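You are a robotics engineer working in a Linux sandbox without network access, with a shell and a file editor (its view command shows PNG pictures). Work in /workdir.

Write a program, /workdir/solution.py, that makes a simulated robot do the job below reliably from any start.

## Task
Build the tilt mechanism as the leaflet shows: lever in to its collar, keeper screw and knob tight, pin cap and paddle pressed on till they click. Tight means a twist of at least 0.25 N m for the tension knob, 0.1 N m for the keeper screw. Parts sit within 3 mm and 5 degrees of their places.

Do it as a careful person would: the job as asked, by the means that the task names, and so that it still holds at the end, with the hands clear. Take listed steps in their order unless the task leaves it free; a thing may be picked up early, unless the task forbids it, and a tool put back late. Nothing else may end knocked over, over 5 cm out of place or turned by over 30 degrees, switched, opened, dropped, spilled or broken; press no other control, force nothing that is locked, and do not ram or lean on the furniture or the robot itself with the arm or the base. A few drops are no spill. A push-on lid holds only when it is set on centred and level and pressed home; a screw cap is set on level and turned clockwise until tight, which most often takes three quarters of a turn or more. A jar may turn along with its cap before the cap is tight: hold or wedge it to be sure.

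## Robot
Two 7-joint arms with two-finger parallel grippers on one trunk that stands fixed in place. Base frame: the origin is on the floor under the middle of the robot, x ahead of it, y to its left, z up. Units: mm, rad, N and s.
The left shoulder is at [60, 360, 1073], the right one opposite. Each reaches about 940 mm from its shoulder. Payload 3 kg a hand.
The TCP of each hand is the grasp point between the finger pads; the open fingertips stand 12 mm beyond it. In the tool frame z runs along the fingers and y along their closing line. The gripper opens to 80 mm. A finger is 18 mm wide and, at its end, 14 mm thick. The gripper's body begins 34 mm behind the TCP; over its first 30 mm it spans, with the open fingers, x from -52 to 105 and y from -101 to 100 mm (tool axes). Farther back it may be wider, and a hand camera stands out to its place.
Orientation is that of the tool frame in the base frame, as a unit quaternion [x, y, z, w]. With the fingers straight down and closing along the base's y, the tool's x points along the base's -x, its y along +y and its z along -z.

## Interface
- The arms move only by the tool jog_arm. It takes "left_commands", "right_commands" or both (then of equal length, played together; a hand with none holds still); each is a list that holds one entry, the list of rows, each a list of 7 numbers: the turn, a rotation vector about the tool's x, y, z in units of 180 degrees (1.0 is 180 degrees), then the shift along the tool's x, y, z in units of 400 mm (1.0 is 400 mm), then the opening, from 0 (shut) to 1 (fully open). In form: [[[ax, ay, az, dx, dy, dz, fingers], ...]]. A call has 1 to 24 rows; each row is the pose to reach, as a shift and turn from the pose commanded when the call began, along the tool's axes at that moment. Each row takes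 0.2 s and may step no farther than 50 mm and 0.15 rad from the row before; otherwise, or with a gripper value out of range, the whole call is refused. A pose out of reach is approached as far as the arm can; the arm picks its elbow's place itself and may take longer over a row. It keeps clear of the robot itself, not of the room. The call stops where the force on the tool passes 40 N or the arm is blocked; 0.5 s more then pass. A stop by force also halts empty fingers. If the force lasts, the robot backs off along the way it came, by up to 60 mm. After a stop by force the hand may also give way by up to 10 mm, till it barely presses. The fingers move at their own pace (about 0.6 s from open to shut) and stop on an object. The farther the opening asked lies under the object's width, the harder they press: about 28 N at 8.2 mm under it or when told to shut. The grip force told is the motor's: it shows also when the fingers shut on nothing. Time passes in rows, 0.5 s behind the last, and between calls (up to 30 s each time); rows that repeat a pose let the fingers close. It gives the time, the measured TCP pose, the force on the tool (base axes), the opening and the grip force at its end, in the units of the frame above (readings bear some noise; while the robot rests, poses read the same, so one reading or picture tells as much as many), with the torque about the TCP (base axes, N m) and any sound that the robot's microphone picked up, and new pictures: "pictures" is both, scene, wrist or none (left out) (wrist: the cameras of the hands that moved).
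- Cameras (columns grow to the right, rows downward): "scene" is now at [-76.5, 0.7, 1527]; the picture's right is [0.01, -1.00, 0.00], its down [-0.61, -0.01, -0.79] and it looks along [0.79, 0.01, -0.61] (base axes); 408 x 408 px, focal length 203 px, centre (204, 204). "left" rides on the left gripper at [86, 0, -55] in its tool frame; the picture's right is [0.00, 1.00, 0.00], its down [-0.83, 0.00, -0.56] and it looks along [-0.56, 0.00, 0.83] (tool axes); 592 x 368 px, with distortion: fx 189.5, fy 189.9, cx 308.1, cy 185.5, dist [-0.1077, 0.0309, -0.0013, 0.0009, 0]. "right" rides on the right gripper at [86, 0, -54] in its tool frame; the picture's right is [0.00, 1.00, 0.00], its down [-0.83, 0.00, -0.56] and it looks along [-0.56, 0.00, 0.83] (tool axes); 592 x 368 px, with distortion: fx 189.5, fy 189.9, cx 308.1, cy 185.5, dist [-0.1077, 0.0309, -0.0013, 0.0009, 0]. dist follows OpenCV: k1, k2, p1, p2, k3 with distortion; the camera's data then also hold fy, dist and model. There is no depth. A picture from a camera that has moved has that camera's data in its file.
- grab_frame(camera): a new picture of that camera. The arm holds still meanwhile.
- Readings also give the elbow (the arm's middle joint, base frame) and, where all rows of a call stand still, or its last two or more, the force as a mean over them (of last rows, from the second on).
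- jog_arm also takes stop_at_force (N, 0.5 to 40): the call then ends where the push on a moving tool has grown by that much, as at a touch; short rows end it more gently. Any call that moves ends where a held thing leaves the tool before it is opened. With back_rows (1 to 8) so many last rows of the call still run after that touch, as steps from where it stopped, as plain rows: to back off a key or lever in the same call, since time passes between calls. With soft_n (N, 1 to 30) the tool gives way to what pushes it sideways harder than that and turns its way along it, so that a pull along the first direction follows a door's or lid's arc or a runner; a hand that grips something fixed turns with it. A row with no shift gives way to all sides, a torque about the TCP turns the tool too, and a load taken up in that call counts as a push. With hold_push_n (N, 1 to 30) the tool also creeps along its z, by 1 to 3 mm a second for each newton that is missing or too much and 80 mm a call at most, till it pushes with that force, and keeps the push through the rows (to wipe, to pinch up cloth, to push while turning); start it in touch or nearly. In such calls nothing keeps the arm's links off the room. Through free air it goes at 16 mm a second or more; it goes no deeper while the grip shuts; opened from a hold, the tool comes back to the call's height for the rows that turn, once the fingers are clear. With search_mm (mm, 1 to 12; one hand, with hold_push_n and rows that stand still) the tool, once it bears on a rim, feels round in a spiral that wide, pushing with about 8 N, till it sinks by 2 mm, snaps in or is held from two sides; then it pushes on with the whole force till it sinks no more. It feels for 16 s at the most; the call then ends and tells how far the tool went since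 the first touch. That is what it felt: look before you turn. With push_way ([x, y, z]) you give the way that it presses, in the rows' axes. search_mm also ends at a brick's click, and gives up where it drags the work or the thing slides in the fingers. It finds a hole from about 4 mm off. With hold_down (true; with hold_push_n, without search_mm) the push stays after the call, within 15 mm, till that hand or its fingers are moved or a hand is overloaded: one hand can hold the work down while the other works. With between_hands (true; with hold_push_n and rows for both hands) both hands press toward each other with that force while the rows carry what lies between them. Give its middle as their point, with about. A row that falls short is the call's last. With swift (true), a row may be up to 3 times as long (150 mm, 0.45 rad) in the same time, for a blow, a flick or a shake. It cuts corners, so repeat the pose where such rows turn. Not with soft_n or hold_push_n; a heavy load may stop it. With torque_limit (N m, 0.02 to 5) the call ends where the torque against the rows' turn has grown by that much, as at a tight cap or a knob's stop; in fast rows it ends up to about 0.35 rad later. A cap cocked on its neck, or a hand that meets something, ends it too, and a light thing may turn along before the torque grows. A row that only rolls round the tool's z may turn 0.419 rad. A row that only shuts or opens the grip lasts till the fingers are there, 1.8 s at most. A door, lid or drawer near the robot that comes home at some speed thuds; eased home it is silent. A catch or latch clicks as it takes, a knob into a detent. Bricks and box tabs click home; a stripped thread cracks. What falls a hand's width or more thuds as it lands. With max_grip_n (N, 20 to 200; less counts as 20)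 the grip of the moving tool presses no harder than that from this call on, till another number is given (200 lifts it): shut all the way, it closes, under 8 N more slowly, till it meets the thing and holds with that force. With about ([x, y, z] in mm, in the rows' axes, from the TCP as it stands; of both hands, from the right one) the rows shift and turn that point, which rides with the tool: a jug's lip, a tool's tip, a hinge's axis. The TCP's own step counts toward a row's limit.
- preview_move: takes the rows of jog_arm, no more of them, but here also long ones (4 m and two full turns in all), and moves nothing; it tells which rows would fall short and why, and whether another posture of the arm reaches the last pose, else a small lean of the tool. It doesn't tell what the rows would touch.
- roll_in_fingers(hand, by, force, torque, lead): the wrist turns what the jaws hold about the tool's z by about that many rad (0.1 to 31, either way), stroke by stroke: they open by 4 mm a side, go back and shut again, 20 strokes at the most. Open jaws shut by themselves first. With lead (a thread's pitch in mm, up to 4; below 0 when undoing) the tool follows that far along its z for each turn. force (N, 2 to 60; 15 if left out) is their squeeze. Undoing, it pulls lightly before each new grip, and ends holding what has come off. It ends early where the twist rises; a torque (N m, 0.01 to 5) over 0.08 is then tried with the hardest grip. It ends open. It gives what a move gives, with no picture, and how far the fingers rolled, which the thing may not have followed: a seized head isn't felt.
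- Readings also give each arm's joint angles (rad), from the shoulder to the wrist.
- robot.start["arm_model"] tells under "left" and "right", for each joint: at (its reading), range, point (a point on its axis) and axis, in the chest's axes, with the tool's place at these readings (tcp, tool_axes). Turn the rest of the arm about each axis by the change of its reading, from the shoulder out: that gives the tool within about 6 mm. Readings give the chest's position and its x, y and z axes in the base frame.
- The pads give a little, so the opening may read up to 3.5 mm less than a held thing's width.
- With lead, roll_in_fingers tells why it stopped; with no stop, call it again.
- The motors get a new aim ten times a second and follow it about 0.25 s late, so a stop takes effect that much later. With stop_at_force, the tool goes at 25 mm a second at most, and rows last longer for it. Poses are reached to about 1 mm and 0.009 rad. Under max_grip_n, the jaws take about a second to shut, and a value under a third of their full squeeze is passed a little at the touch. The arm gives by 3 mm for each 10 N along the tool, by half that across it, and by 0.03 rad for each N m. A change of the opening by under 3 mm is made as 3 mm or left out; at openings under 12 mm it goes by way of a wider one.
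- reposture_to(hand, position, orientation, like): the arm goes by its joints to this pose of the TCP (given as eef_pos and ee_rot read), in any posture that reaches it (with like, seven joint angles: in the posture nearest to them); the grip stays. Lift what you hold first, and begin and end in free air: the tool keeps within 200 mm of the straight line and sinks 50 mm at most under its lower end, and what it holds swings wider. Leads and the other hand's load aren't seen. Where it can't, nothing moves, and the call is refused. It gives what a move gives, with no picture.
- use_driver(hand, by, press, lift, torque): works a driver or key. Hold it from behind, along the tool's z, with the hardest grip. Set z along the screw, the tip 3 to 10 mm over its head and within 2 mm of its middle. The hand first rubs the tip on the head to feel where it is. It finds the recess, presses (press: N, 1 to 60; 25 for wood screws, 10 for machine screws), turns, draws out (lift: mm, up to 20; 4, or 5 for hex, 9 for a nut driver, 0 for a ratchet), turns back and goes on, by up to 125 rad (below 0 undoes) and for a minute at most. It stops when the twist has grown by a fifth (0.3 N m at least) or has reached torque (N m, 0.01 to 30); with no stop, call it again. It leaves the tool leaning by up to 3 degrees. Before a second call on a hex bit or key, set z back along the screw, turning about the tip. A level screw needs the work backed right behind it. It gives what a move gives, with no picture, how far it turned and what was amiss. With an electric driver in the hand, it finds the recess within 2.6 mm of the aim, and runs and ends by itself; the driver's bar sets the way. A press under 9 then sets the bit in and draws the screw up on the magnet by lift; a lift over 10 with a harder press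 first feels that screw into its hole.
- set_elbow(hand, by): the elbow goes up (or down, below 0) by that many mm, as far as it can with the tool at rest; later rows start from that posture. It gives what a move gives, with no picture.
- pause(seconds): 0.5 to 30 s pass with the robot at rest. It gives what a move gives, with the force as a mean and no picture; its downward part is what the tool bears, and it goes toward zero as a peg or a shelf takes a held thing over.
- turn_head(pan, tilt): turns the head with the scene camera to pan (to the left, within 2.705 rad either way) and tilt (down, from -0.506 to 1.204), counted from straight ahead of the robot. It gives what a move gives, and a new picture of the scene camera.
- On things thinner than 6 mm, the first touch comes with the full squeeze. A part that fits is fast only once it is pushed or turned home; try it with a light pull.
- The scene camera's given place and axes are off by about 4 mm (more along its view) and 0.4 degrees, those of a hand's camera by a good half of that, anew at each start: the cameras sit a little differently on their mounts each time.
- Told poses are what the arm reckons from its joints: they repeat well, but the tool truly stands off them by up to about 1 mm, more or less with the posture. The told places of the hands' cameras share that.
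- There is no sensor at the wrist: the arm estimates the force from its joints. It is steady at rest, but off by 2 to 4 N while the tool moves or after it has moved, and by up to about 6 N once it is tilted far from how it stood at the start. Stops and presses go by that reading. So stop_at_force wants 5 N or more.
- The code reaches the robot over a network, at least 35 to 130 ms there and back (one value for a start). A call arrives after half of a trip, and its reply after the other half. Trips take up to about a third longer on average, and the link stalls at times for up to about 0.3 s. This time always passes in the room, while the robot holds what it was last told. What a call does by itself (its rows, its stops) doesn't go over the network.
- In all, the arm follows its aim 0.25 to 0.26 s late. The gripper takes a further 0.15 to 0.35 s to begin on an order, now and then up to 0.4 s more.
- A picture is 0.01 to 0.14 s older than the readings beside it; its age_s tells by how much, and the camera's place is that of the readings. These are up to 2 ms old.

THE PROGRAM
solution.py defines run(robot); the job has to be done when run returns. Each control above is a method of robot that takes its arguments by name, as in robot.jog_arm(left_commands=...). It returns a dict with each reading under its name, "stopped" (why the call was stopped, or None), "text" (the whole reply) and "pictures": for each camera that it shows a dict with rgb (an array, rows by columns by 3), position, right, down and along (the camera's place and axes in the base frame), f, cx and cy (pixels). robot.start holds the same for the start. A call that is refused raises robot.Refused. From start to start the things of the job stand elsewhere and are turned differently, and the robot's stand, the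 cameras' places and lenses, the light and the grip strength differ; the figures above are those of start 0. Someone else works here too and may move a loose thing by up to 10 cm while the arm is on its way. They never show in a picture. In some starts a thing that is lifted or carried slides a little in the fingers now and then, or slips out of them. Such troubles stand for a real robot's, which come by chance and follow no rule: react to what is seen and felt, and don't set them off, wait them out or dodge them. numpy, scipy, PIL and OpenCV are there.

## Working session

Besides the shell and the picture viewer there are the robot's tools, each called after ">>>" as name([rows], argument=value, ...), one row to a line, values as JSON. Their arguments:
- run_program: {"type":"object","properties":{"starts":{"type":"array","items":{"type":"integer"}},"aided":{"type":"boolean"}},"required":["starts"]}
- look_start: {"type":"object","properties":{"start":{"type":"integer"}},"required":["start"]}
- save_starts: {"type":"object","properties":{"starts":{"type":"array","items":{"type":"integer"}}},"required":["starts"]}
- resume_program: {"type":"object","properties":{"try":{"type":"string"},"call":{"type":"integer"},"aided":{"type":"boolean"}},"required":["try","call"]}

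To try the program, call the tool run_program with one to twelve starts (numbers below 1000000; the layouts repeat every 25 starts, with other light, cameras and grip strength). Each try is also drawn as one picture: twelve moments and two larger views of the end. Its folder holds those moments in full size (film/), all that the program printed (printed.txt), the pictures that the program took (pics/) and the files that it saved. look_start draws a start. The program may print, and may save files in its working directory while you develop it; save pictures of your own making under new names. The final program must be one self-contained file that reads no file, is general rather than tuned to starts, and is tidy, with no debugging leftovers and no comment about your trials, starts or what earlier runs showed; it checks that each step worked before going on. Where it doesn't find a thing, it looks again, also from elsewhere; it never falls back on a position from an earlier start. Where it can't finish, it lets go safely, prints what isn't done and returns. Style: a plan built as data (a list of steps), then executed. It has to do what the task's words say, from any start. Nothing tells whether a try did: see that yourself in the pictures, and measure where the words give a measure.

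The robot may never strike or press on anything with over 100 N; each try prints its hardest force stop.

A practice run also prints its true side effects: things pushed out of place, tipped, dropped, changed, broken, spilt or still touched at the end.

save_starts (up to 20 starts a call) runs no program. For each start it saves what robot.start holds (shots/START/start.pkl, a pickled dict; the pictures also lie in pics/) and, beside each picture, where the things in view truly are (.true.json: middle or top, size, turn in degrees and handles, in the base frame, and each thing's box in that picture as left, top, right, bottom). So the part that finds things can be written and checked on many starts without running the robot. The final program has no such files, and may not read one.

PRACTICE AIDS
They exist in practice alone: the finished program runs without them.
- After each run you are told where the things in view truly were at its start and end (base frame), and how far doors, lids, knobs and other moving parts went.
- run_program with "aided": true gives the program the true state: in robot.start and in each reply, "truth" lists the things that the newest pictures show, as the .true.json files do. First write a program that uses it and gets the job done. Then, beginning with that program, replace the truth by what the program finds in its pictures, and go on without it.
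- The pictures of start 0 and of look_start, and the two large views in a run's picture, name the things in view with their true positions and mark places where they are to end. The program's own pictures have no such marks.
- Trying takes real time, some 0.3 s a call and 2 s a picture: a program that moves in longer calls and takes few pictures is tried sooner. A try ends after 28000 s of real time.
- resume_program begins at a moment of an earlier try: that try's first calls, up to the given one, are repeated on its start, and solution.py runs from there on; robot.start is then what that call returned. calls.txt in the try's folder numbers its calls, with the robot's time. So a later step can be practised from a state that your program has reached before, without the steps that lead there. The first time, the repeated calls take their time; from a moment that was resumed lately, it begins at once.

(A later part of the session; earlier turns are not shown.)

>>> run_program(starts=[150,151,152,153,154,155,156,157,158,159,160,161])

```text
start 150: the program ran to its end; ended at 1489 s after 629 calls; force stops 0; side effects: none; picture: runs/065_start150/film.png
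truly, at the start (base frame, mm): mechanism plate middle [790.0, 40.0, 790.0], turned -90.0 degrees; rubber stop middle [793.0, 190.0, 756.0], turned -55.0 degrees; rocker housing middle [883.0, 233.0, 787.0], turned 175.0 degrees; pivot pin middle [626.0, 321.0, 763.0], turned -180.0 degrees; tension spring middle [742.0, 238.0, 769.0], turned -172.0 degrees; spring sleeve middle [668.0, 465.0, 764.0], turned -113.0 degrees; spring washer middle [755.0, 325.0, 758.0], turned -90.0 degrees; height lever middle [621.0, -190.0, 763.0], turned -180.0 degrees; lever keeper middle [678.0, -375.0, 769.0], turned 100.0 degrees; short gas lift middle [682.0, -240.0, 777.0], turned 0.0 degrees; pin cap middle [793.0, -341.0, 757.0], turned -54.0 degrees; tension knob middle [799.0, 399.0, 770.0], turned 126.0 degrees; keeper screw middle [626.0, -462.0, 744.0], turned 16.0 degrees; height paddle middle [763.0, -249.0, 757.0], turned 97.0 degrees; cross screwdriver middle [835.0, -250.0, 764.0], turned -90.0 degrees; mechanism parts board middle [760.0, 0.0, 757.0], turned -90.0 degrees
truly, at the end (base frame, mm): mechanism plate middle [705.0, 53.0, 790.0], turned -100.0 degrees; rocker housing middle [720.0, 50.0, 808.0], turned -100.0 degrees; pivot pin middle [711.0, 53.0, 791.0], turned -10.0 degrees; tension spring middle [769.0, 41.0, 794.0], turned 177.0 degrees; spring sleeve middle [770.0, 40.0, 792.0], turned 29.0 degrees; spring washer middle [770.0, 41.0, 816.0], turned -145.0 degrees; height lever middle [648.0, -7.0, 799.0], turned 166.0 degrees; lever keeper middle [639.0, 17.0, 808.0], turned -101.0 degrees; short gas lift middle [685.0, 56.0, 921.0], turned -25.0 degrees; pin cap middle [704.0, 9.0, 791.0], turned 170.0 degrees; tension knob middle [769.0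, 41.0, 840.0], turned 49.0 degrees; keeper screw middle [623.0, 21.0, 804.0], turned -25.0 degrees; height paddle middle [626.0, -132.0, 797.0], turned 148.0 degrees
find the parts
bring the plate within reach of both hands
calibrate the hand cameras on the plate
set the rubber stop on its peg
lower the housing between the cheeks
push the pivot pin through
press the pin cap on
set the spring over the stud
set the sleeve over the spring
lay the washer on the spring
screw the tension knob on tight
push the lever in to its collar
set the keeper over the lever
set the keeper screw in its hole
tighten the keeper screw
put the screwdriver back
press the paddle on
stand the gas lift in the socket
take the hands away
The tilt mechanism is built.

start 151: the program ran to its end; ended at 753 s after 320 calls; force stops 0; side effects: none; picture: runs/065_start151/film.png
truly, at the start (base frame, mm): mechanism plate middle [787.0, 156.0, 790.0], turned -91.0 degrees; rubber stop middle [672.0, 409.0, 756.0], turned 87.0 degrees; rocker housing middle [745.0, 308.0, 787.0], turned -94.0 degrees; pivot pin middle [628.0, 440.0, 763.0], turned 179.0 degrees; tension spring middle [833.0, 404.0, 769.0], turned -6.0 degrees; spring sleeve middle [731.0, 504.0, 767.0], turned -91.0 degrees; spring washer middle [757.0, 442.0, 758.0], turned -91.0 degrees; height lever middle [614.0, -71.0, 763.0], turned 179.0 degrees; lever keeper middle [735.0, -237.0, 769.0], turned -179.0 degrees; short gas lift middle [674.0, -122.0, 777.0], turned -1.0 degrees; pin cap middle [697.0, -251.0, 757.0], turned -127.0 degrees; tension knob middle [573.0, 552.0, 765.0], turned -74.0 degrees; keeper screw middle [664.0, -312.0, 753.0], turned 12.0 degrees; height paddle middle [755.0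, -132.0, 757.0], turned 93.0 degrees; mechanism parts board middle [756.0, 117.0, 757.0], turned -91.0 degrees; cross screwdriver middle [827.0, -135.0, 764.0], turned -91.0 degrees
truly, at the end (base frame, mm): mechanism plate middle [702.0, 173.0, 790.0], turned -101.0 degrees; rocker housing middle [717.0, 170.0, 808.0], turned -101.0 degrees; pivot pin middle [737.0, 264.0, 755.0], turned 79.0 degrees; tension spring middle [833.0, 404.0, 769.0], turned -6.0 degrees; spring sleeve middle [731.0, 504.0, 767.0], turned -91.0 degrees; spring washer middle [757.0, 442.0, 758.0], turned -91.0 degrees; height lever middle [613.0, -71.0, 763.0], turned 179.0 degrees; lever keeper middle [734.0, -237.0, 769.0], turned -179.0 degrees; short gas lift middle [674.0, -122.0, 777.0], turned -2.0 degrees; pin cap middle [697.0, -251.0, 757.0], turned -127.0 degrees; tension knob middle [573.0, 552.0, 765.0], turned -74.0 degrees; keeper screw middle [664.0, -312.0, 753.0], turned 12.0 degrees; height paddle middle [755.0, -132.0, 757.0], turned 88.0 degrees
find the parts
bring the plate within reach of both hands
calibrate the hand cameras on the plate
set the rubber stop on its peg
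lower the housing between the cheeks
push the pivot pin through
  trouble: the left hand did not get through: stopped in row 4 (left hand): the held thing left the tool; the commanded pose is now the measured one
push the pivot pin through
  trouble: there is no way to take the pin
push the pivot pin through
  trouble: there is no way to take the pin
push the pivot pin through
  trouble: there is no way to take the pin
push the pivot pin through
  trouble: the right hand did not get hold of the pin
push the pivot pin through
  trouble: the right hand did not get hold of the pin
push the pivot pin through
  trouble: the right hand did not get hold of the pin
Not done: push the pivot pin through; press the pin cap on; set the spring over the stud; set the sleeve over the spring; lay the washer on the spring; screw the tension knob on tight; push the lever in to its collar; set the keeper over the lever; set the keeper screw in its hole; tighten the keeper screw; put the screwdriver back; press the paddle on; stand the gas lift in the socket; take the hands away

start 152: the program ran to its end; ended at 1633 s after 705 calls; force stops 0; side effects: none; picture: runs/065_start152/film.png
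truly, at the start (base frame, mm): mechanism plate middle [798.0, 141.0, 790.0], turned -89.0 degrees; rubber stop middle [837.0, 315.0, 756.0], turned -48.0 degrees; rocker housing middle [701.0, 299.0, 787.0], turned -89.0 degrees; pivot pin middle [630.0, 419.0, 763.0], turned -179.0 degrees; tension spring middle [845.0, 413.0, 769.0], turned -106.0 degrees; spring sleeve middle [703.0, 543.0, 767.0], turned -46.0 degrees; spring washer middle [759.0, 425.0, 758.0], turned -89.0 degrees; height lever middle [632.0, -92.0, 763.0], turned -179.0 degrees; lever keeper middle [740.0, 9.0, 769.0], turned -149.0 degrees; short gas lift middle [694.0, -141.0, 777.0], turned 1.0 degrees; pin cap middle [732.0, -282.0, 757.0], turned 96.0 degrees; tension knob middle [788.0, 497.0, 770.0], turned -55.0 degrees; keeper screw middle [614.0, -334.0, 753.0], turned 26.0 degrees; height paddle middle [775.0, -149.0, 757.0], turned 95.0 degrees
truly, at the end (base frame, mm): mechanism plate middle [712.0, 148.0, 790.0], turned -100.0 degrees; rocker housing middle [727.0, 146.0, 808.0], turned -100.0 degrees; tension spring middle [777.0, 137.0, 794.0], turned -131.0 degrees; spring sleeve middle [778.0, 136.0, 792.0], turned 124.0 degrees; spring washer middle [776.0, 137.0, 816.0], turned -145.0 degrees; height lever middle [655.0, 89.0, 799.0], turned -6.0 degrees; lever keeper middle [647.0, 114.0, 808.0], turned -101.0 degrees; short gas lift middle [693.0, 152.0, 921.0], turned -10.0 degrees; pin cap middle [711.0, 105.0, 791.0], turned 170.0 degrees; tension knob middle [776.0, 137.0, 840.0], turned -108.0 degrees; keeper screw middle [631.0, 117.0, 804.0], turned -169.0 degrees; height paddle middle [633.0, -37.0, 797.0], turned 11.0 degrees
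find the parts
bring the plate within reach of both hands
calibrate the hand cameras on the plate
set the rubber stop on its peg
lower the housing between the cheeks
push the pivot pin through
press the pin cap on
  trouble: the right hand did not get through: stopped in row 15 (right hand): the held thing left the tool; the commanded pose is now the measured one
press the pin cap on
set the spring over the stud
set the sleeve over the spring
lay the washer on the spring
screw the tension knob on tight
push the lever in to its collar
set the keeper over the lever
set the keeper screw in its hole
  trouble: the right hand did not get through: stopped in row 19 (right hand): the held thing left the tool; the commanded pose is now the measured one
set the keeper screw in its hole
tighten the keeper screw
put the screwdriver back
press the paddle on
stand the gas lift in the socket
take the hands away
The tilt mechanism is built.

start 153: the program ran to its end; ended at 1890 s after 778 calls; force stops 0; side effects: none; picture: runs/065_start153/film.png
truly, at the start (base frame, mm): mechanism plate middle [778.0, 61.0, 790.0], turned 86.0 degrees; rubber stop middle [829.0, 363.0, 756.0], turned 136.0 degrees; rocker housing middle [701.0, 205.0, 787.0], turned -91.0 degrees; pivot pin middle [634.0, 327.0, 763.0], turned 179.0 degrees; tension spring middle [823.0, 274.0, 769.0], turned -175.0 degrees; spring sleeve middle [854.0, 440.0, 767.0], turned 24.0 degrees; spring washer middle [763.0, 328.0, 758.0], turned -91.0 degrees; height lever middle [619.0, -184.0, 763.0], turned 179.0 degrees; lever keeper middle [721.0, -398.0, 769.0], turned -110.0 degrees; short gas lift middle [679.0, -235.0, 777.0], turned -1.0 degrees; pin cap middle [750.0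, -346.0, 757.0], turned -91.0 degrees; tension knob middle [617.0, 430.0, 770.0], turned -41.0 degrees; keeper screw middle [552.0, -212.0, 744.0], turned -31.0 degrees; height paddle middle [760.0, -246.0, 757.0], turned 92.0 degrees; mechanism parts board middle [762.0, 3.0, 757.0], turned -91.0 degrees; cross screwdriver middle [832.0, -248.0, 764.0], turned -91.0 degrees
truly, at the end (base frame, mm): mechanism plate middle [707.0, 58.0, 790.0], turned -101.0 degrees; rocker housing middle [722.0, 56.0, 808.0], turned -102.0 degrees; pivot pin middle [713.0, 59.0, 791.0], turned 169.0 degrees; tension spring middle [771.0, 45.0, 794.0], turned 159.0 degrees; spring sleeve middle [770.0, 46.0, 792.0], turned -107.0 degrees; spring washer middle [771.0, 45.0, 816.0], turned -116.0 degrees; height lever middle [649.0, 0.0, 799.0], turned 165.0 degrees; lever keeper middle [641.0, 25.0, 808.0], turned -104.0 degrees; short gas lift middle [687.0, 62.0, 921.0], turned -26.0 degrees; pin cap middle [705.0, 16.0, 791.0], turned -11.0 degrees; tension knob middle [771.0, 46.0, 840.0], turned 14.0 degrees; keeper screw middle [625.0, 29.0, 804.0], turned -42.0 degrees; height paddle middle [625.0, -124.0, 797.0], turned -6.0 degrees
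find the parts
bring the plate within reach of both hands
calibrate the hand cameras on the plate
set the rubber stop on its peg
lower the housing between the cheeks
push the pivot pin through
press the pin cap on
set the spring over the stud
set the sleeve over the spring
lay the washer on the spring
screw the tension knob on tight
  trouble: the left hand did not get through: stopped in row 4 (left hand): the held thing left the tool; the commanded pose is now the measured one
screw the tension knob on tight
push the lever in to its collar
set the keeper over the lever
  trouble: the right hand did not get through: stopped in row 7 (right hand): the held thing left the tool; the commanded pose is now the measured one
set the keeper over the lever
set the keeper screw in its hole
tighten the keeper screw
  trouble: the screwdriver does not sit straight in the left hand
tighten the keeper screw
  trouble: the left hand did not get hold of the screwdriver
tighten the keeper screw
put the screwdriver back
press the paddle on
stand the gas lift in the socket
take the hands away
The tilt mechanism is built.

start 154: the program ran to its end; ended at 1600 s after 649 calls; force stops 1, the hardest at 40 N; side effects: none; picture: runs/065_start154/film.png
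truly, at the start (base frame, mm): mechanism plate middle [797.0, 143.0, 790.0], turned -89.0 degrees; rubber stop middle [677.0, 261.0, 756.0], turned -46.0 degrees; rocker housing middle [711.0, 320.0, 787.0], turned -89.0 degrees; pivot pin middle [627.0, 421.0, 763.0], turned -179.0 degrees; tension spring middle [823.0, 278.0, 769.0], turned -116.0 degrees; spring sleeve middle [801.0, 515.0, 767.0], turned -76.0 degrees; spring washer middle [756.0, 427.0, 758.0], turned -89.0 degrees; height lever middle [632.0, -90.0, 763.0], turned -179.0 degrees; lever keeper middle [713.0, -304.0, 769.0], turned -89.0 degrees; short gas lift middle [695.0, -139.0, 777.0], turned 1.0 degrees; pin cap middle [815.0, -296.0, 757.0], turned 156.0 degrees; tension knob middle [601.0, 508.0, 770.0], turned -87.0 degrees; keeper screw middle [776.0, -359.0, 748.0], turned -107.0 degrees; height paddle middle [776.0, -146.0, 757.0], turned 95.0 degrees; mechanism parts board middle [768.0, 103.0, 757.0], turned -89.0 degrees; cross screwdriver middle [848.0, -146.0, 764.0], turned -89.0 degrees
truly, at the end (base frame, mm): mechanism plate middle [713.0, 155.0, 790.0], turned -99.0 degrees; rocker housing middle [728.0, 153.0, 808.0], turned -99.0 degrees; tension spring middle [778.0, 145.0, 794.0], turned -49.0 degrees; spring sleeve middle [778.0, 145.0, 792.0], turned 65.0 degrees; spring washer middle [777.0, 145.0, 816.0], turned -114.0 degrees; height lever middle [658.0, 94.0, 799.0], turned 168.0 degrees; lever keeper middle [649.0, 119.0, 808.0], turned -101.0 degrees; short gas lift middle [693.0, 158.0, 921.0], turned -2.0 degrees; pin cap middle [713.0, 112.0, 791.0], turned -9.0 degrees; tension knob middle [778.0, 145.0, 840.0], turned -84.0 degrees; keeper screw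 middle [632.0, 122.0, 804.0], turned 116.0 degrees; height paddle middle [639.0, -32.0, 797.0], turned 8.0 degrees
find the parts
bring the plate within reach of both hands
calibrate the hand cameras on the plate
set the rubber stop on its peg
lower the housing between the cheeks
push the pivot pin through
press the pin cap on
set the spring over the stud
set the sleeve over the spring
lay the washer on the spring
screw the tension knob on tight
push the lever in to its collar
set the keeper over the lever
set the keeper screw in its hole
tighten the keeper screw
put the screwdriver back
press the paddle on
stand the gas lift in the socket
take the hands away
The tilt mechanism is built.

start 155: the program ran to its end; ended at 1540 s after 647 calls; force stops 0; side effects: none; picture: runs/065_start155/film.png
truly, at the start (base frame, mm): mechanism plate middle [801.0, 56.0, 790.0], turned 90.0 degrees; rubber stop middle [872.0, 332.0, 756.0], turned 140.0 degrees; rocker housing middle [704.0, 193.0, 787.0], turned -91.0 degrees; pivot pin middle [636.0, 315.0, 763.0], turned 179.0 degrees; tension spring middle [890.0, 245.0, 769.0], turned -18.0 degrees; spring sleeve middle [611.0, 455.0, 764.0], turned -32.0 degrees; spring washer middle [765.0, 317.0, 758.0], turned -91.0 degrees; height lever middle [625.0, -196.0, 763.0], turned 179.0 degrees; lever keeper middle [737.0, -393.0, 769.0], turned -27.0 degrees; short gas lift middle [686.0, -247.0, 777.0], turned 0.0 degrees; pin cap middle [780.0, -404.0, 757.0], turned -160.0 degrees; tension knob middle [764.0, 434.0, 770.0], turned -114.0 degrees; keeper screw middle [617.0, -352.0, 753.0], turned 146.0 degrees; height paddle middle [767.0, -257.0, 757.0], turned 94.0 degrees; cross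 screwdriver middle [839.0, -259.0, 764.0], turned -91.0 degrees; mechanism parts board middle [767.0, -8.0, 757.0], turned -91.0 degrees
truly, at the end (base frame, mm): mechanism plate middle [709.0, 47.0, 790.0], turned -101.0 degrees; rocker housing middle [723.0, 44.0, 808.0], turned -101.0 degrees; pivot pin middle [715.0, 48.0, 791.0], turned -11.0 degrees; tension spring middle [773.0, 35.0, 794.0], turned -55.0 degrees; spring sleeve middle [773.0, 36.0, 792.0], turned 90.0 degrees; spring washer middle [772.0, 34.0, 816.0], turned -145.0 degrees; height lever middle [651.0, -11.0, 799.0], turned -7.0 degrees; lever keeper middle [642.0, 13.0, 808.0], turned -104.0 degrees; short gas lift middle [689.0, 51.0, 921.0], turned -26.0 degrees; pin cap middle [707.0, 5.0, 791.0], turned -11.0 degrees; tension knob middle [773.0, 35.0, 840.0], turned 167.0 degrees; keeper screw middle [627.0, 17.0, 804.0], turned 145.0 degrees; height paddle middle [626.0, -136.0, 797.0], turned 3.0 degrees
find the parts
bring the plate within reach of both hands
calibrate the hand cameras on the plate
set the rubber stop on its peg
lower the housing between the cheeks
push the pivot pin through
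press the pin cap on
set the spring over the stud
set the sleeve over the spring
lay the washer on the spring
screw the tension knob on tight
push the lever in to its collar
set the keeper over the lever
set the keeper screw in its hole
tighten the keeper screw
put the screwdriver back
press the paddle on
stand the gas lift in the socket
take the hands away
The tilt mechanism is built.

start 156: the program ran to its end; ended at 1789 s after 755 calls; force stops 0; side effects: none; picture: runs/065_start156/film.png
truly, at the start (base frame, mm): mechanism plate middle [790.0, 90.0, 790.0], turned -90.0 degrees; rubber stop middle [666.0, 316.0, 756.0], turned -2.0 degrees; rocker housing middle [695.0, 250.0, 787.0], turned -90.0 degrees; pivot pin middle [626.0, 371.0, 763.0], turned -180.0 degrees; tension spring middle [805.0, 368.0, 769.0], turned -98.0 degrees; spring sleeve middle [839.0, 483.0, 767.0], turned 41.0 degrees; spring washer middle [755.0, 375.0, 758.0], turned -90.0 degrees; height lever middle [621.0, -140.0, 763.0], turned -180.0 degrees; lever keeper middle [793.0, -112.0, 769.0], turned 176.0 degrees; short gas lift middle [682.0, -190.0, 777.0], turned 0.0 degrees; pin cap middle [780.0, -302.0, 757.0], turned 22.0 degrees; tension knob middle [662.0, 516.0, 765.0], turned 74.0 degrees; keeper screw middle [577.0, -279.0, 744.0], turned 148.0 degrees; height paddle middle [763.0, -199.0, 757.0], turned 94.0 degrees; cross screwdriver middle [835.0, -200.0, 764.0], turned -90.0 degrees; mechanism parts board middle [760.0, 50.0, 757.0], turned -90.0 degrees
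truly, at the end (base frame, mm): mechanism plate middle [704.0, 105.0, 790.0], turned -100.0 degrees; rocker housing middle [719.0, 102.0, 808.0], turned -99.0 degrees; tension spring middle [768.0, 94.0, 794.0], turned -138.0 degrees; spring sleeve middle [769.0, 94.0, 792.0], turned -89.0 degrees; spring washer middle [768.0, 94.0, 816.0], turned -115.0 degrees; height lever middle [647.0, 45.0, 799.0], turned 166.0 degrees; lever keeper middle [639.0, 70.0, 808.0], turned -101.0 degrees; short gas lift middle [684.0, 107.0, 921.0], turned -22.0 degrees; pin cap middle [703.0, 63.0, 791.0], turned 170.0 degrees; tension knob middle [768.0, 94.0, 840.0], turned -19.0 degrees; keeper screw middle [623.0, 73.0, 804.0], turned -58.0 degrees; height paddle middle [626.0, -80.0, 797.0], turned 165.0 degrees
find the parts
bring the plate within reach of both hands
calibrate the hand cameras on the plate
set the rubber stop on its peg
lower the housing between the cheeks
push the pivot pin through
press the pin cap on
set the spring over the stud
set the sleeve over the spring
lay the washer on the spring
screw the tension knob on tight
push the lever in to its collar
set the keeper over the lever
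set the keeper screw in its hole
tighten the keeper screw
  trouble: the screwdriver does not sit straight in the left hand
tighten the keeper screw
  trouble: the left hand did not get hold of the screwdriver
tighten the keeper screw
put the screwdriver back
press the paddle on
stand the gas lift in the socket
take the hands away
The tilt mechanism is built.

start 157: the program ran to its end; ended at 1469 s after 626 calls; force stops 0; side effects: none; picture: runs/065_start157/film.png
truly, at the start (base frame, mm): mechanism plate middle [790.0, 40.0, 790.0], turned -90.0 degrees; rubber stop middle [875.0, 160.0, 756.0], turned -20.0 degrees; rocker housing middle [728.0, 210.0, 787.0], turned -120.0 degrees; pivot pin middle [626.0, 321.0, 763.0], turned -180.0 degrees; tension spring middle [685.0, 328.0, 769.0], turned -90.0 degrees; spring sleeve middle [650.0, 423.0, 767.0], turned -44.0 degrees; spring washer middle [755.0, 325.0, 758.0], turned -90.0 degrees; height lever middle [621.0, -190.0, 763.0], turned -180.0 degrees; lever keeper middle [694.0, -386.0, 769.0], turned 63.0 degrees; short gas lift middle [682.0, -240.0, 777.0], turned 0.0 degrees; pin cap middle [766.0, -178.0, 757.0], turned 175.0 degrees; tension knob middle [847.0, 422.0, 770.0], turned -44.0 degrees; keeper screw middle [702.0, -436.0, 753.0], turned 141.0 degrees; height paddle middle [763.0, -249.0, 757.0], turned 94.0 degrees; cross screwdriver middle [835.0, -250.0, 764.0], turned -90.0 degrees; mechanism parts board middle [760.0, 0.0, 757.0], turned -90.0 degrees
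truly, at the end (base frame, mm): mechanism plate middle [705.0, 50.0, 790.0], turned -100.0 degrees; rocker housing middle [719.0, 47.0, 808.0], turned -101.0 degrees; pivot pin middle [711.0, 50.0, 791.0], turned -10.0 degrees; tension spring middle [767.0, 38.0, 794.0], turned -130.0 degrees; spring sleeve middle [767.0, 37.0, 792.0], turned 95.0 degrees; spring washer middle [769.0, 37.0, 816.0], turned -115.0 degrees; height lever middle [648.0, -10.0, 799.0], turned 166.0 degrees; lever keeper middle [640.0, 16.0, 808.0], turned -101.0 degrees; short gas lift middle [685.0, 54.0, 921.0], turned -27.0 degrees; pin cap middle [703.0, 6.0, 791.0], turned -10.0 degrees; tension knob middle [769.0, 38.0, 840.0], turned 178.0 degrees; keeper screw middle [623.0, 19.0, 804.0], turned 171.0 degrees; height paddle middle [625.0, -135.0, 797.0], turned -7.0 degrees
truly, parts that move: spares box inner wall turns from 90 (shut) to 0 (open) degrees: 0 at the start, 0 to 0 on the way, 0 at the end
find the parts
bring the plate within reach of both hands
calibrate the hand cameras on the plate
set the rubber stop on its peg
lower the housing between the cheeks
push the pivot pin through
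press the pin cap on
set the spring over the stud
set the sleeve over the spring
lay the washer on the spring
screw the tension knob on tight
push the lever in to its collar
set the keeper over the lever
set the keeper screw in its hole
tighten the keeper screw
put the screwdriver back
press the paddle on
stand the gas lift in the socket
take the hands away
The tilt mechanism is built.

start 158: the program ran to its end; ended at 1475 s after 632 calls; force stops 0; side effects: none; picture: runs/065_start158/film.png
truly, at the start (base frame, mm): mechanism plate middle [822.0, 128.0, 790.0], turned -91.0 degrees; rubber stop middle [822.0, 295.0, 756.0], turned -95.0 degrees; rocker housing middle [695.0, 300.0, 787.0], turned -90.0 degrees; pivot pin middle [626.0, 421.0, 763.0], turned -180.0 degrees; tension spring middle [836.0, 383.0, 769.0], turned 147.0 degrees; spring sleeve middle [633.0, 523.0, 767.0], turned 38.0 degrees; spring washer middle [755.0, 425.0, 758.0], turned -90.0 degrees; height lever middle [621.0, -90.0, 763.0], turned -180.0 degrees; lever keeper middle [688.0, -281.0, 769.0], turned 87.0 degrees; short gas lift middle [682.0, -140.0, 777.0], turned 0.0 degrees; pin cap middle [775.0, -82.0, 757.0], turned -156.0 degrees; tension knob middle [762.0, 538.0, 770.0], turned 33.0 degrees; height paddle middle [763.0, -149.0, 757.0], turned 96.0 degrees; cross screwdriver middle [835.0, -150.0, 764.0], turned -90.0 degrees; mechanism parts board middle [760.0, 100.0, 757.0], turned -90.0 degrees
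truly, at the end (base frame, mm): mechanism plate middle [705.0, 154.0, 790.0], turned -100.0 degrees; rocker housing middle [720.0, 152.0, 808.0], turned -100.0 degrees; tension spring middle [769.0, 143.0, 794.0], turned 103.0 degrees; spring sleeve middle [770.0, 142.0, 792.0], turned 162.0 degrees; spring washer middle [769.0, 143.0, 816.0], turned -130.0 degrees; height lever middle [649.0, 95.0, 799.0], turned -6.0 degrees; lever keeper middle [640.0, 120.0, 808.0], turned -102.0 degrees; short gas lift middle [685.0, 158.0, 921.0], turned -4.0 degrees; pin cap middle [704.0, 112.0, 791.0], turned -10.0 degrees; tension knob middle [769.0, 143.0, 840.0], turned -25.0 degrees; keeper screw middle [624.0, 123.0, 804.0], turned 152.0 degrees; height paddle middle [627.0, -30.0, 797.0], turned 8.0 degrees
find the parts
bring the plate within reach of both hands
calibrate the hand cameras on the plate
set the rubber stop on its peg
lower the housing between the cheeks
push the pivot pin through
press the pin cap on
set the spring over the stud
set the sleeve over the spring
lay the washer on the spring
screw the tension knob on tight
push the lever in to its collar
set the keeper over the lever
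set the keeper screw in its hole
tighten the keeper screw
put the screwdriver back
press the paddle on
stand the gas lift in the socket
take the hands away
The tilt mechanism is built.

start 159: the program ran to its end; ended at 1500 s after 622 calls; force stops 0; side effects: none; picture: runs/065_start159/film.png
truly, at the start (base frame, mm): mechanism plate middle [790.0, 90.0, 790.0], turned -90.0 degrees; rubber stop middle [687.0, 220.0, 756.0], turned -64.0 degrees; rocker housing middle [858.0, 242.0, 787.0], turned -96.0 degrees; pivot pin middle [626.0, 371.0, 763.0], turned -180.0 degrees; tension spring middle [810.0, 378.0, 769.0], turned 109.0 degrees; spring sleeve middle [576.0, 263.0, 765.0], turned -79.0 degrees; spring washer middle [755.0, 375.0, 758.0], turned -90.0 degrees; height lever middle [621.0, -140.0, 763.0], turned -180.0 degrees; lever keeper middle [687.0, -321.0, 769.0], turned 103.0 degrees; short gas lift middle [682.0, -190.0, 777.0], turned 0.0 degrees; pin cap middle [787.0, -136.0, 757.0], turned -179.0 degrees; tension knob middle [787.0, 462.0, 770.0], turned -113.0 degrees; keeper screw middle [616.0, -390.0, 753.0], turned -169.0 degrees; height paddle middle [763.0, -199.0, 757.0], turned 96.0 degrees; cross screwdriver middle [835.0, -200.0, 764.0], turned -90.0 degrees
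truly, at the end (base frame, mm): mechanism plate middle [705.0, 104.0, 790.0], turned -100.0 degrees; rocker housing middle [721.0, 101.0, 808.0], turned -100.0 degrees; pivot pin middle [712.0, 104.0, 791.0], turned -10.0 degrees; tension spring middle [770.0, 93.0, 794.0], turned 54.0 degrees; spring sleeve middle [769.0, 93.0, 792.0], turned 168.0 degrees; spring washer middle [770.0, 93.0, 816.0], turned -174.0 degrees; height lever middle [649.0, 44.0, 799.0], turned 166.0 degrees; lever keeper middle [640.0, 69.0, 808.0], turned -102.0 degrees; short gas lift middle [686.0, 107.0, 921.0], turned -25.0 degrees; pin cap middle [704.0, 61.0, 791.0], turned -10.0 degrees; tension knob middle [769.0, 92.0, 840.0], turned -176.0 degrees; keeper screw middle [624.0, 72.0, 804.0], turned 144.0 degrees; height paddle middle [627.0, -81.0, 797.0], turned 135.0 degrees
find the parts
bring the plate within reach of both hands
calibrate the hand cameras on the plate
set the rubber stop on its peg
lower the housing between the cheeks
push the pivot pin through
press the pin cap on
set the spring over the stud
set the sleeve over the spring
lay the washer on the spring
screw the tension knob on tight
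push the lever in to its collar
set the keeper over the lever
set the keeper screw in its hole
tighten the keeper screw
put the screwdriver back
press the paddle on
stand the gas lift in the socket
take the hands away
The tilt mechanism is built.

start 160: the program ran to its end; ended at 1666 s after 698 calls; force stops 0; side effects: none; picture: runs/065_start160/film.png
truly, at the start (base frame, mm): mechanism plate middle [838.0, 19.0, 790.0], turned -170.0 degrees; rubber stop middle [656.0, 120.0, 756.0], turned -17.0 degrees; rocker housing middle [695.0, 200.0, 787.0], turned -90.0 degrees; pivot pin middle [626.0, 321.0, 763.0], turned -180.0 degrees; tension spring middle [820.0, 357.0, 769.0], turned 137.0 degrees; spring sleeve middle [672.0, 445.0, 767.0], turned 139.0 degrees; spring washer middle [755.0, 325.0, 758.0], turned -90.0 degrees; height lever middle [621.0, -190.0, 763.0], turned -180.0 degrees; lever keeper middle [765.0, -408.0, 769.0], turned -44.0 degrees; short gas lift middle [682.0, -240.0, 777.0], turned 0.0 degrees; pin cap middle [781.0, -342.0, 757.0], turned -54.0 degrees; tension knob middle [753.0, 405.0, 770.0], turned -90.0 degrees; keeper screw middle [572.0, -258.0, 744.0], turned 90.0 degrees; height paddle middle [763.0, -249.0, 757.0], turned 97.0 degrees; cross screwdriver middle [835.0, -250.0, 764.0], turned -90.0 degrees
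truly, at the end (base frame, mm): mechanism plate middle [705.0, 53.0, 790.0], turned -100.0 degrees; rocker housing middle [720.0, 50.0, 808.0], turned -100.0 degrees; pivot pin middle [711.0, 53.0, 791.0], turned 170.0 degrees; tension spring middle [769.0, 41.0, 794.0], turned 157.0 degrees; spring sleeve middle [769.0, 41.0, 792.0], turned -52.0 degrees; spring washer middle [769.0, 42.0, 816.0], turned -40.0 degrees; height lever middle [648.0, -6.0, 799.0], turned 166.0 degrees; lever keeper middle [639.0, 18.0, 808.0], turned -103.0 degrees; short gas lift middle [686.0, 57.0, 921.0], turned -34.0 degrees; pin cap middle [703.0, 10.0, 791.0], turned 170.0 degrees; tension knob middle [769.0, 42.0, 840.0], turned -21.0 degrees; keeper screw middle [624.0, 22.0, 804.0], turned 141.0 degrees; height paddle middle [626.0, -131.0, 797.0], turned 149.0 degrees
find the parts
bring the plate within reach of both hands
calibrate the hand cameras on the plate
set the rubber stop on its peg
lower the housing between the cheeks
push the pivot pin through
press the pin cap on
set the spring over the stud
set the sleeve over the spring
lay the washer on the spring
screw the tension knob on tight
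push the lever in to its collar
set the keeper over the lever
set the keeper screw in its hole
tighten the keeper screw
put the screwdriver back
press the paddle on
stand the gas lift in the socket
take the hands away
The tilt mechanism is built.

start 161: the program ran to its end; ended at 1560 s after 651 calls; force stops 0; side effects: none; picture: runs/065_start161/film.png
truly, at the start (base frame, mm): mechanism plate middle [855.0, 19.0, 790.0], turned 176.0 degrees; rubber stop middle [703.0, 32.0, 756.0], turned 122.0 degrees; rocker housing middle [656.0, 186.0, 787.0], turned -102.0 degrees; pivot pin middle [626.0, 321.0, 763.0], turned -180.0 degrees; tension spring middle [818.0, 260.0, 769.0], turned 159.0 degrees; spring sleeve middle [714.0, 437.0, 767.0], turned 169.0 degrees; spring washer middle [755.0, 325.0, 758.0], turned -90.0 degrees; height lever middle [621.0, -190.0, 763.0], turned -180.0 degrees; lever keeper middle [770.0, -401.0, 769.0], turned 139.0 degrees; short gas lift middle [682.0, -240.0, 777.0], turned 1.0 degrees; pin cap middle [793.0, -318.0, 757.0], turned 147.0 degrees; tension knob middle [851.0, 419.0, 770.0], turned -132.0 degrees; keeper screw middle [704.0, -443.0, 753.0], turned 60.0 degrees; height paddle middle [763.0, -249.0, 757.0], turned 98.0 degrees; cross screwdriver middle [835.0, -250.0, 764.0], turned -90.0 degrees; mechanism parts board middle [760.0, 0.0, 757.0], turned -90.0 degrees
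truly, at the end (base frame, mm): mechanism plate middle [706.0, 52.0, 790.0], turned -100.0 degrees; rocker housing middle [720.0, 49.0, 808.0], turned -100.0 degrees; pivot pin middle [712.0, 53.0, 791.0], turned 170.0 degrees; tension spring middle [768.0, 41.0, 794.0], turned 141.0 degrees; spring sleeve middle [768.0, 40.0, 792.0], turned -20.0 degrees; spring washer middle [769.0, 40.0, 816.0], turned -116.0 degrees; height lever middle [648.0, -7.0, 799.0], turned 166.0 degrees; lever keeper middle [640.0, 18.0, 808.0], turned -102.0 degrees; short gas lift middle [685.0, 56.0, 921.0], turned -40.0 degrees; pin cap middle [704.0, 9.0, 791.0], turned -10.0 degrees; tension knob middle [770.0, 40.0, 840.0], turned 92.0 degrees; keeper screw middle [624.0, 21.0, 804.0], turned -178.0 degrees; height paddle middle [626.0, -132.0, 797.0], turned 1.0 degrees
find the parts
bring the plate within reach of both hands
calibrate the hand cameras on the plate
set the rubber stop on its peg
lower the housing between the cheeks
push the pivot pin through
press the pin cap on
set the spring over the stud
set the sleeve over the spring
lay the washer on the spring
screw the tension knob on tight
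push the lever in to its collar
set the keeper over the lever
set the keeper screw in its hole
tighten the keeper screw
put the screwdriver back
press the paddle on
stand the gas lift in the socket
take the hands away
The tilt mechanism is built.
```

```bash
cd /workdir && cmp <(cat src/*.py) solution.py && echo same && ls runs/065_start151 runs/065_start151/film && ls runs/065_start151/pics | wc -l && cat dev/plain2pkl.py && sed -n 1,60p dev/ls.py
```

```text
same
runs/065_start151:
calls.txt
film
film.png
pics
printed.txt
solution.py

runs/065_start151/film:
00_0s.png
01_39s.png
02_69s.png
03_98s.png
04_124s.png
05_159s.png
06_214s.png
07_269s.png
08_370s.png
09_471s.png
10_624s.png
11_753s.png
216
"""make shots/*.pkl for pictures of a plain run: python3 dev/plain2pkl.py RUN from to 'mounted,parts' """
exec(open('/workdir/dev/ls.py').read())
R,a,b,on=sys.argv[1],int(sys.argv[2]),int(sys.argv[3]),[n for n in sys.argv[4].split(',') if n]
st=int(R.split('start')[1])%25
start=pickle.load(open(f'shots/{st}/start.pkl','rb'))
class Rb: pass
Rb.start=start; B=Bench(Rb)
fs=sorted([(int(f.split('/')[-1].split('_')[0]),f) for f in glob.glob(f'runs/{R}/pics/*t.png')])[2:]
def load(f):
    pic=json.load(open(f[:-4]+'.json')); pic['rgb']=np.array(Image.open(f).convert('RGB')); h=B.left if 'left' in f else B.right
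    h.pose=h.aim=camera_pose(pic)@inv(h.lens); h.opening=80; return pic,h
shots=[]
for h in B.hands:
    own=[Shot(*load(f)) for _,f in fs if h.name in f][:5]; find_pads(h,own[:3]); calibrate(h,own); shots+=own; print(h.name,h.mount)
board=find_board(shots); B.poses={'board':board.pose,'surroundings':board.pose}
ground=apply(board.pose,list(itertools.product(range(-160,161,10),range(-430,431,10),[0])))
for h in B.hands: h.wood=np.median(np.vstack([s.sample(s.smooth,s.project(ground[s.sees(ground)])) for s in shots if s.hand is h]),0)
for least,name in itertools.product((.33,.15),PARTS):
    if name not in B.poses:
        f=Evidence(shots,B.board,B.things()).search(name,B.board[:3,3],999)[0]
        if f.support>least: B.poses[name]=levelled(B,name,f.pose)
B.poses['plate']=B.board@WORK
for n in on: B.poses.pop(n,None); B.mounted[n]=SEATS[n]
for n in sys.argv[5].split(','): B.poses.pop(n,None)
os.makedirs(f'runs/{R}/shots',exist_ok=True); pickle.dump(start,open(f'runs/{R}/start.pkl','wb'))
sel=[(c,f) for c,f in fs if a<=c<=b]
B.poses['plate']=fit_plate(B,B.poses['plate'],[Shot(*load(f)) for _,f in sel[:4]],4,(6,4,3,2,1.5)).pose
for c,f in sel:
    pic,h=load(f)
    state=dict(poses=dict(B.poses),mounted=dict(B.mounted),hands=[dict(mount=x.mount,wood=x.wood,held=None,grip=None,barred=[],aim=x.aim,asked=80,lens=x.lens,pose=x.pose,joints=x.joints,opening=80) for x in B.hands])
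    pickle.dump(dict(pic={**pic,'rgb':cv2.imencode('.png',pic['rgb'])[1]},hand=h.name,truth={},fresh=set(),state=state),open(f'runs/{R}/shots/{c:04d}.pkl','wb'))
print({n:B.middle(n).round().tolist() for n in B.poses}); print([(c,*np.array(json.load(open(f[:-4]+'.json'))['position']).astype(int).tolist()) for c,f in sel])
"""exec(open('dev/ls.py').read()): L(run,call) -> Shot with .truth .state ; bench_at(run,call)"""
exec(open('/workdir/dev/base.py').read())
from PIL import Image
class FH:
    shapes={}; shape=Hand.shape
def L(run,call):
    d=pickle.load(open(f'/workdir/runs/{run}/shots/{call:04d}.pkl','rb'))
    hs=d['state']['hands'][d['hand']=='right']; h=FH(); h.name=d['hand']
    for k,v in hs.items(): setattr(h,k,v)
    pic=dict(d['pic']); pic['rgb']=cv2.imdecode(pic['rgb'],1)
    s=Shot(pic,h); s.truth,s.fresh,s.state,s.no=d['truth'],d['fresh'],d['state'],call
    return s
def calls(run): return [int(f[-8:-4]) for f in sorted(glob.glob(f'/workdir/runs/{run}/shots/*.pkl'))]
def bench_at(run,call=None,step=None):
    class Rb: start=pickle.load(open(f'/workdir/runs/{run}/start.pkl','rb'))
    B=Bench(Rb); s=L(run,call).state if call else pickle.load(open(f'/workdir/runs/{run}/state{step:02d}.pkl','rb'))
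    B.poses,B.mounted,B.missing,B.homes=s["poses"],s["mounted"],s.get("missing",{}),s.get("homes",{})
    for h,d in zip(B.hands,s['hands']):
        for k in('mount','wood','held','barred','aim','asked','lens','pose','joints','opening'): setattr(h,k,d[k])
        h.grip=d['grip'] and Grip(**d['grip'])
    return B
def TC(s,n): return np.array(s.truth[n]['centre'],float)
exec(open('/workdir/dev/offshot.py').read().split('def overlay')[1].join(['def overlay','']))
_bench_at=bench_at
def bench_at(*a,**k):
    B=_bench_at(*a,**k)
    for n,p in B.poses.items(): B.poses[n]=rigid(p[:3,:3],p[:3,3])
    for n,p in B.mounted.items(): B.mounted[n]=rigid(p[:3,:3],p[:3,3])
    return B
```

View /workdir/runs/065_start151/film.png

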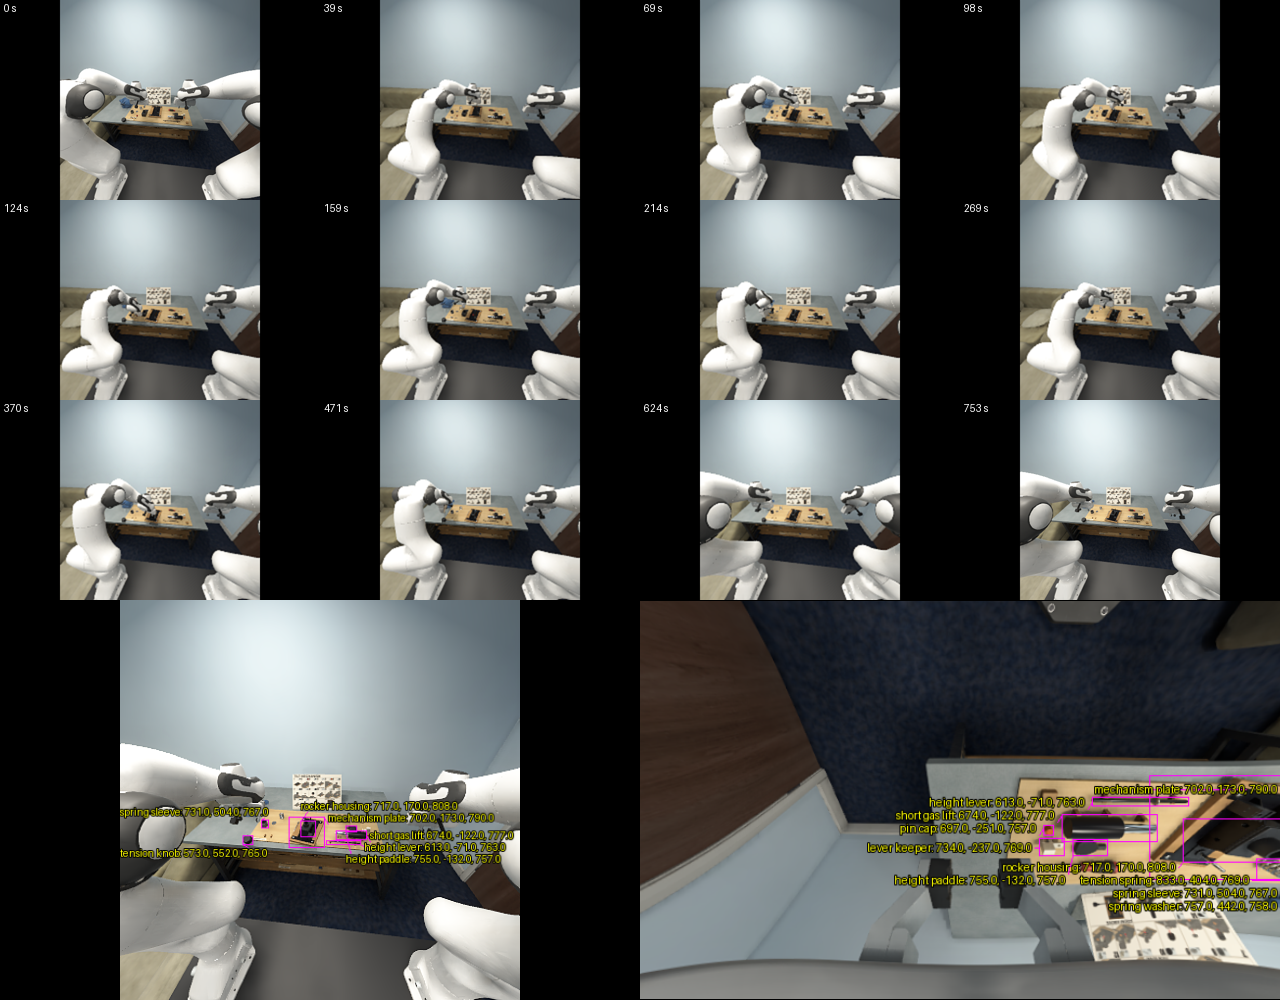

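```bash
cd /workdir && export OMP_NUM_THREADS=1 && head -3 runs/065_start151/calls.txt | cut -c1-200; grep -n "left the tool" runs/065_start151/calls.txt | cut -c1-200; ls runs/065_start151/pics | grep png | tr '\n' ' '; cat dev/mont.py | head -20
```

```text
1 0.1 s grab_frame
2 1.7 s jog_arm
3 1.7 s grab_frame
000_left.png 000_right.png 000_scene.png 001_left.png 003_left.png 005_left.png 007_left.png 010_left.png 012_right.png 015_right.png 017_right.png 019_right.png 021_right.png 026_left.png 028_left.png 032_left.png 040_left.png 048_left.png 052_right.png 054_right.png 057_right.png 059_right.png 063_left.png 066_left.png 069_left.png 071_left.png 075_left.png 079_left.png 082_left.png 092_left.png 104_left.png 106_left.png 109_left.png 112_left.png 122_left.png 135_left.png 138_left.png 140_left.png 144_left.png 155_left.png 158_left.png 161_left.png 163_left.png 165_left.png 167_left.png 170_left.png 173_left.png 176_left.png 181_left.png 184_left.png 187_left.png 190_left.png 193_left.png 196_left.png 198_left.png 200_left.png 202_left.png 204_left.png 207_left.png 209_left.png 211_left.png 213_left.png 215_left.png 217_left.png 220_left.png 222_left.png 224_left.png 226_left.png 229_left.png 231_left.png 234_left.png 236_left.png 238_left.png 241_left.png 244_left.png 246_left.png 248_left.png 251_left.png 254_right.png 256_right.png 258_right.png 260_right.png 265_left.png 268_left.png 271_left.png 273_left.png 276_right.png 279_right.png 282_right.png 284_right.png 286_right.png 290_right.png 292_right.png 295_left.png 299_right.png 301_right.png 304_right.png 308_right.png 319_left.png 324_right.png 326_right.png 328_right.png 333_right.png 343_left.png 349_right.png 351_right.png 353_right.png 359_right.png import sys,glob
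from PIL import Image,ImageDraw
# usage: mont.py out cols scale crop(l,t,r,b or -) files...
out,cols,sc,crop=sys.argv[1],int(sys.argv[2]),float(sys.argv[3]),sys.argv[4]
ims=[]
for f in sys.argv[5:]:
    im=Image.open(f).convert('RGB')
    if crop!='-': im=im.crop(tuple(map(int,crop.split(','))))
    if 'left' in f.split('/')[-1] or 'right' in f.split('/')[-1]: im=im.rotate(180)
    im=im.resize((int(im.width*sc),int(im.height*sc)),Image.BICUBIC)
    ImageDraw.Draw(im).text((3,3),f.split('/')[-1][:-4],fill=(255,255,0))
    ims.append(im)
w=max(i.width for i in ims);h=max(i.height for i in ims)
M=Image.new('RGB',(w*cols,h*((len(ims)+cols-1)//cols)))
for k,i in enumerate(ims): M.paste(i,(k%cols*w,k//cols*h))
M.save(out)
```

```bash
cd /workdir && P=runs/065_start151/pics; python3 dev/mont.py tmp/m151.png 3 0.9 - $P/158_left.png $P/161_left.png $P/163_left.png $P/167_left.png $P/170_left.png $P/173_left.png $P/301_right.png $P/304_right.png $P/308_right.png $P/333_right.png $P/353_right.png $P/359_right.png
```

```text
(no output)
```

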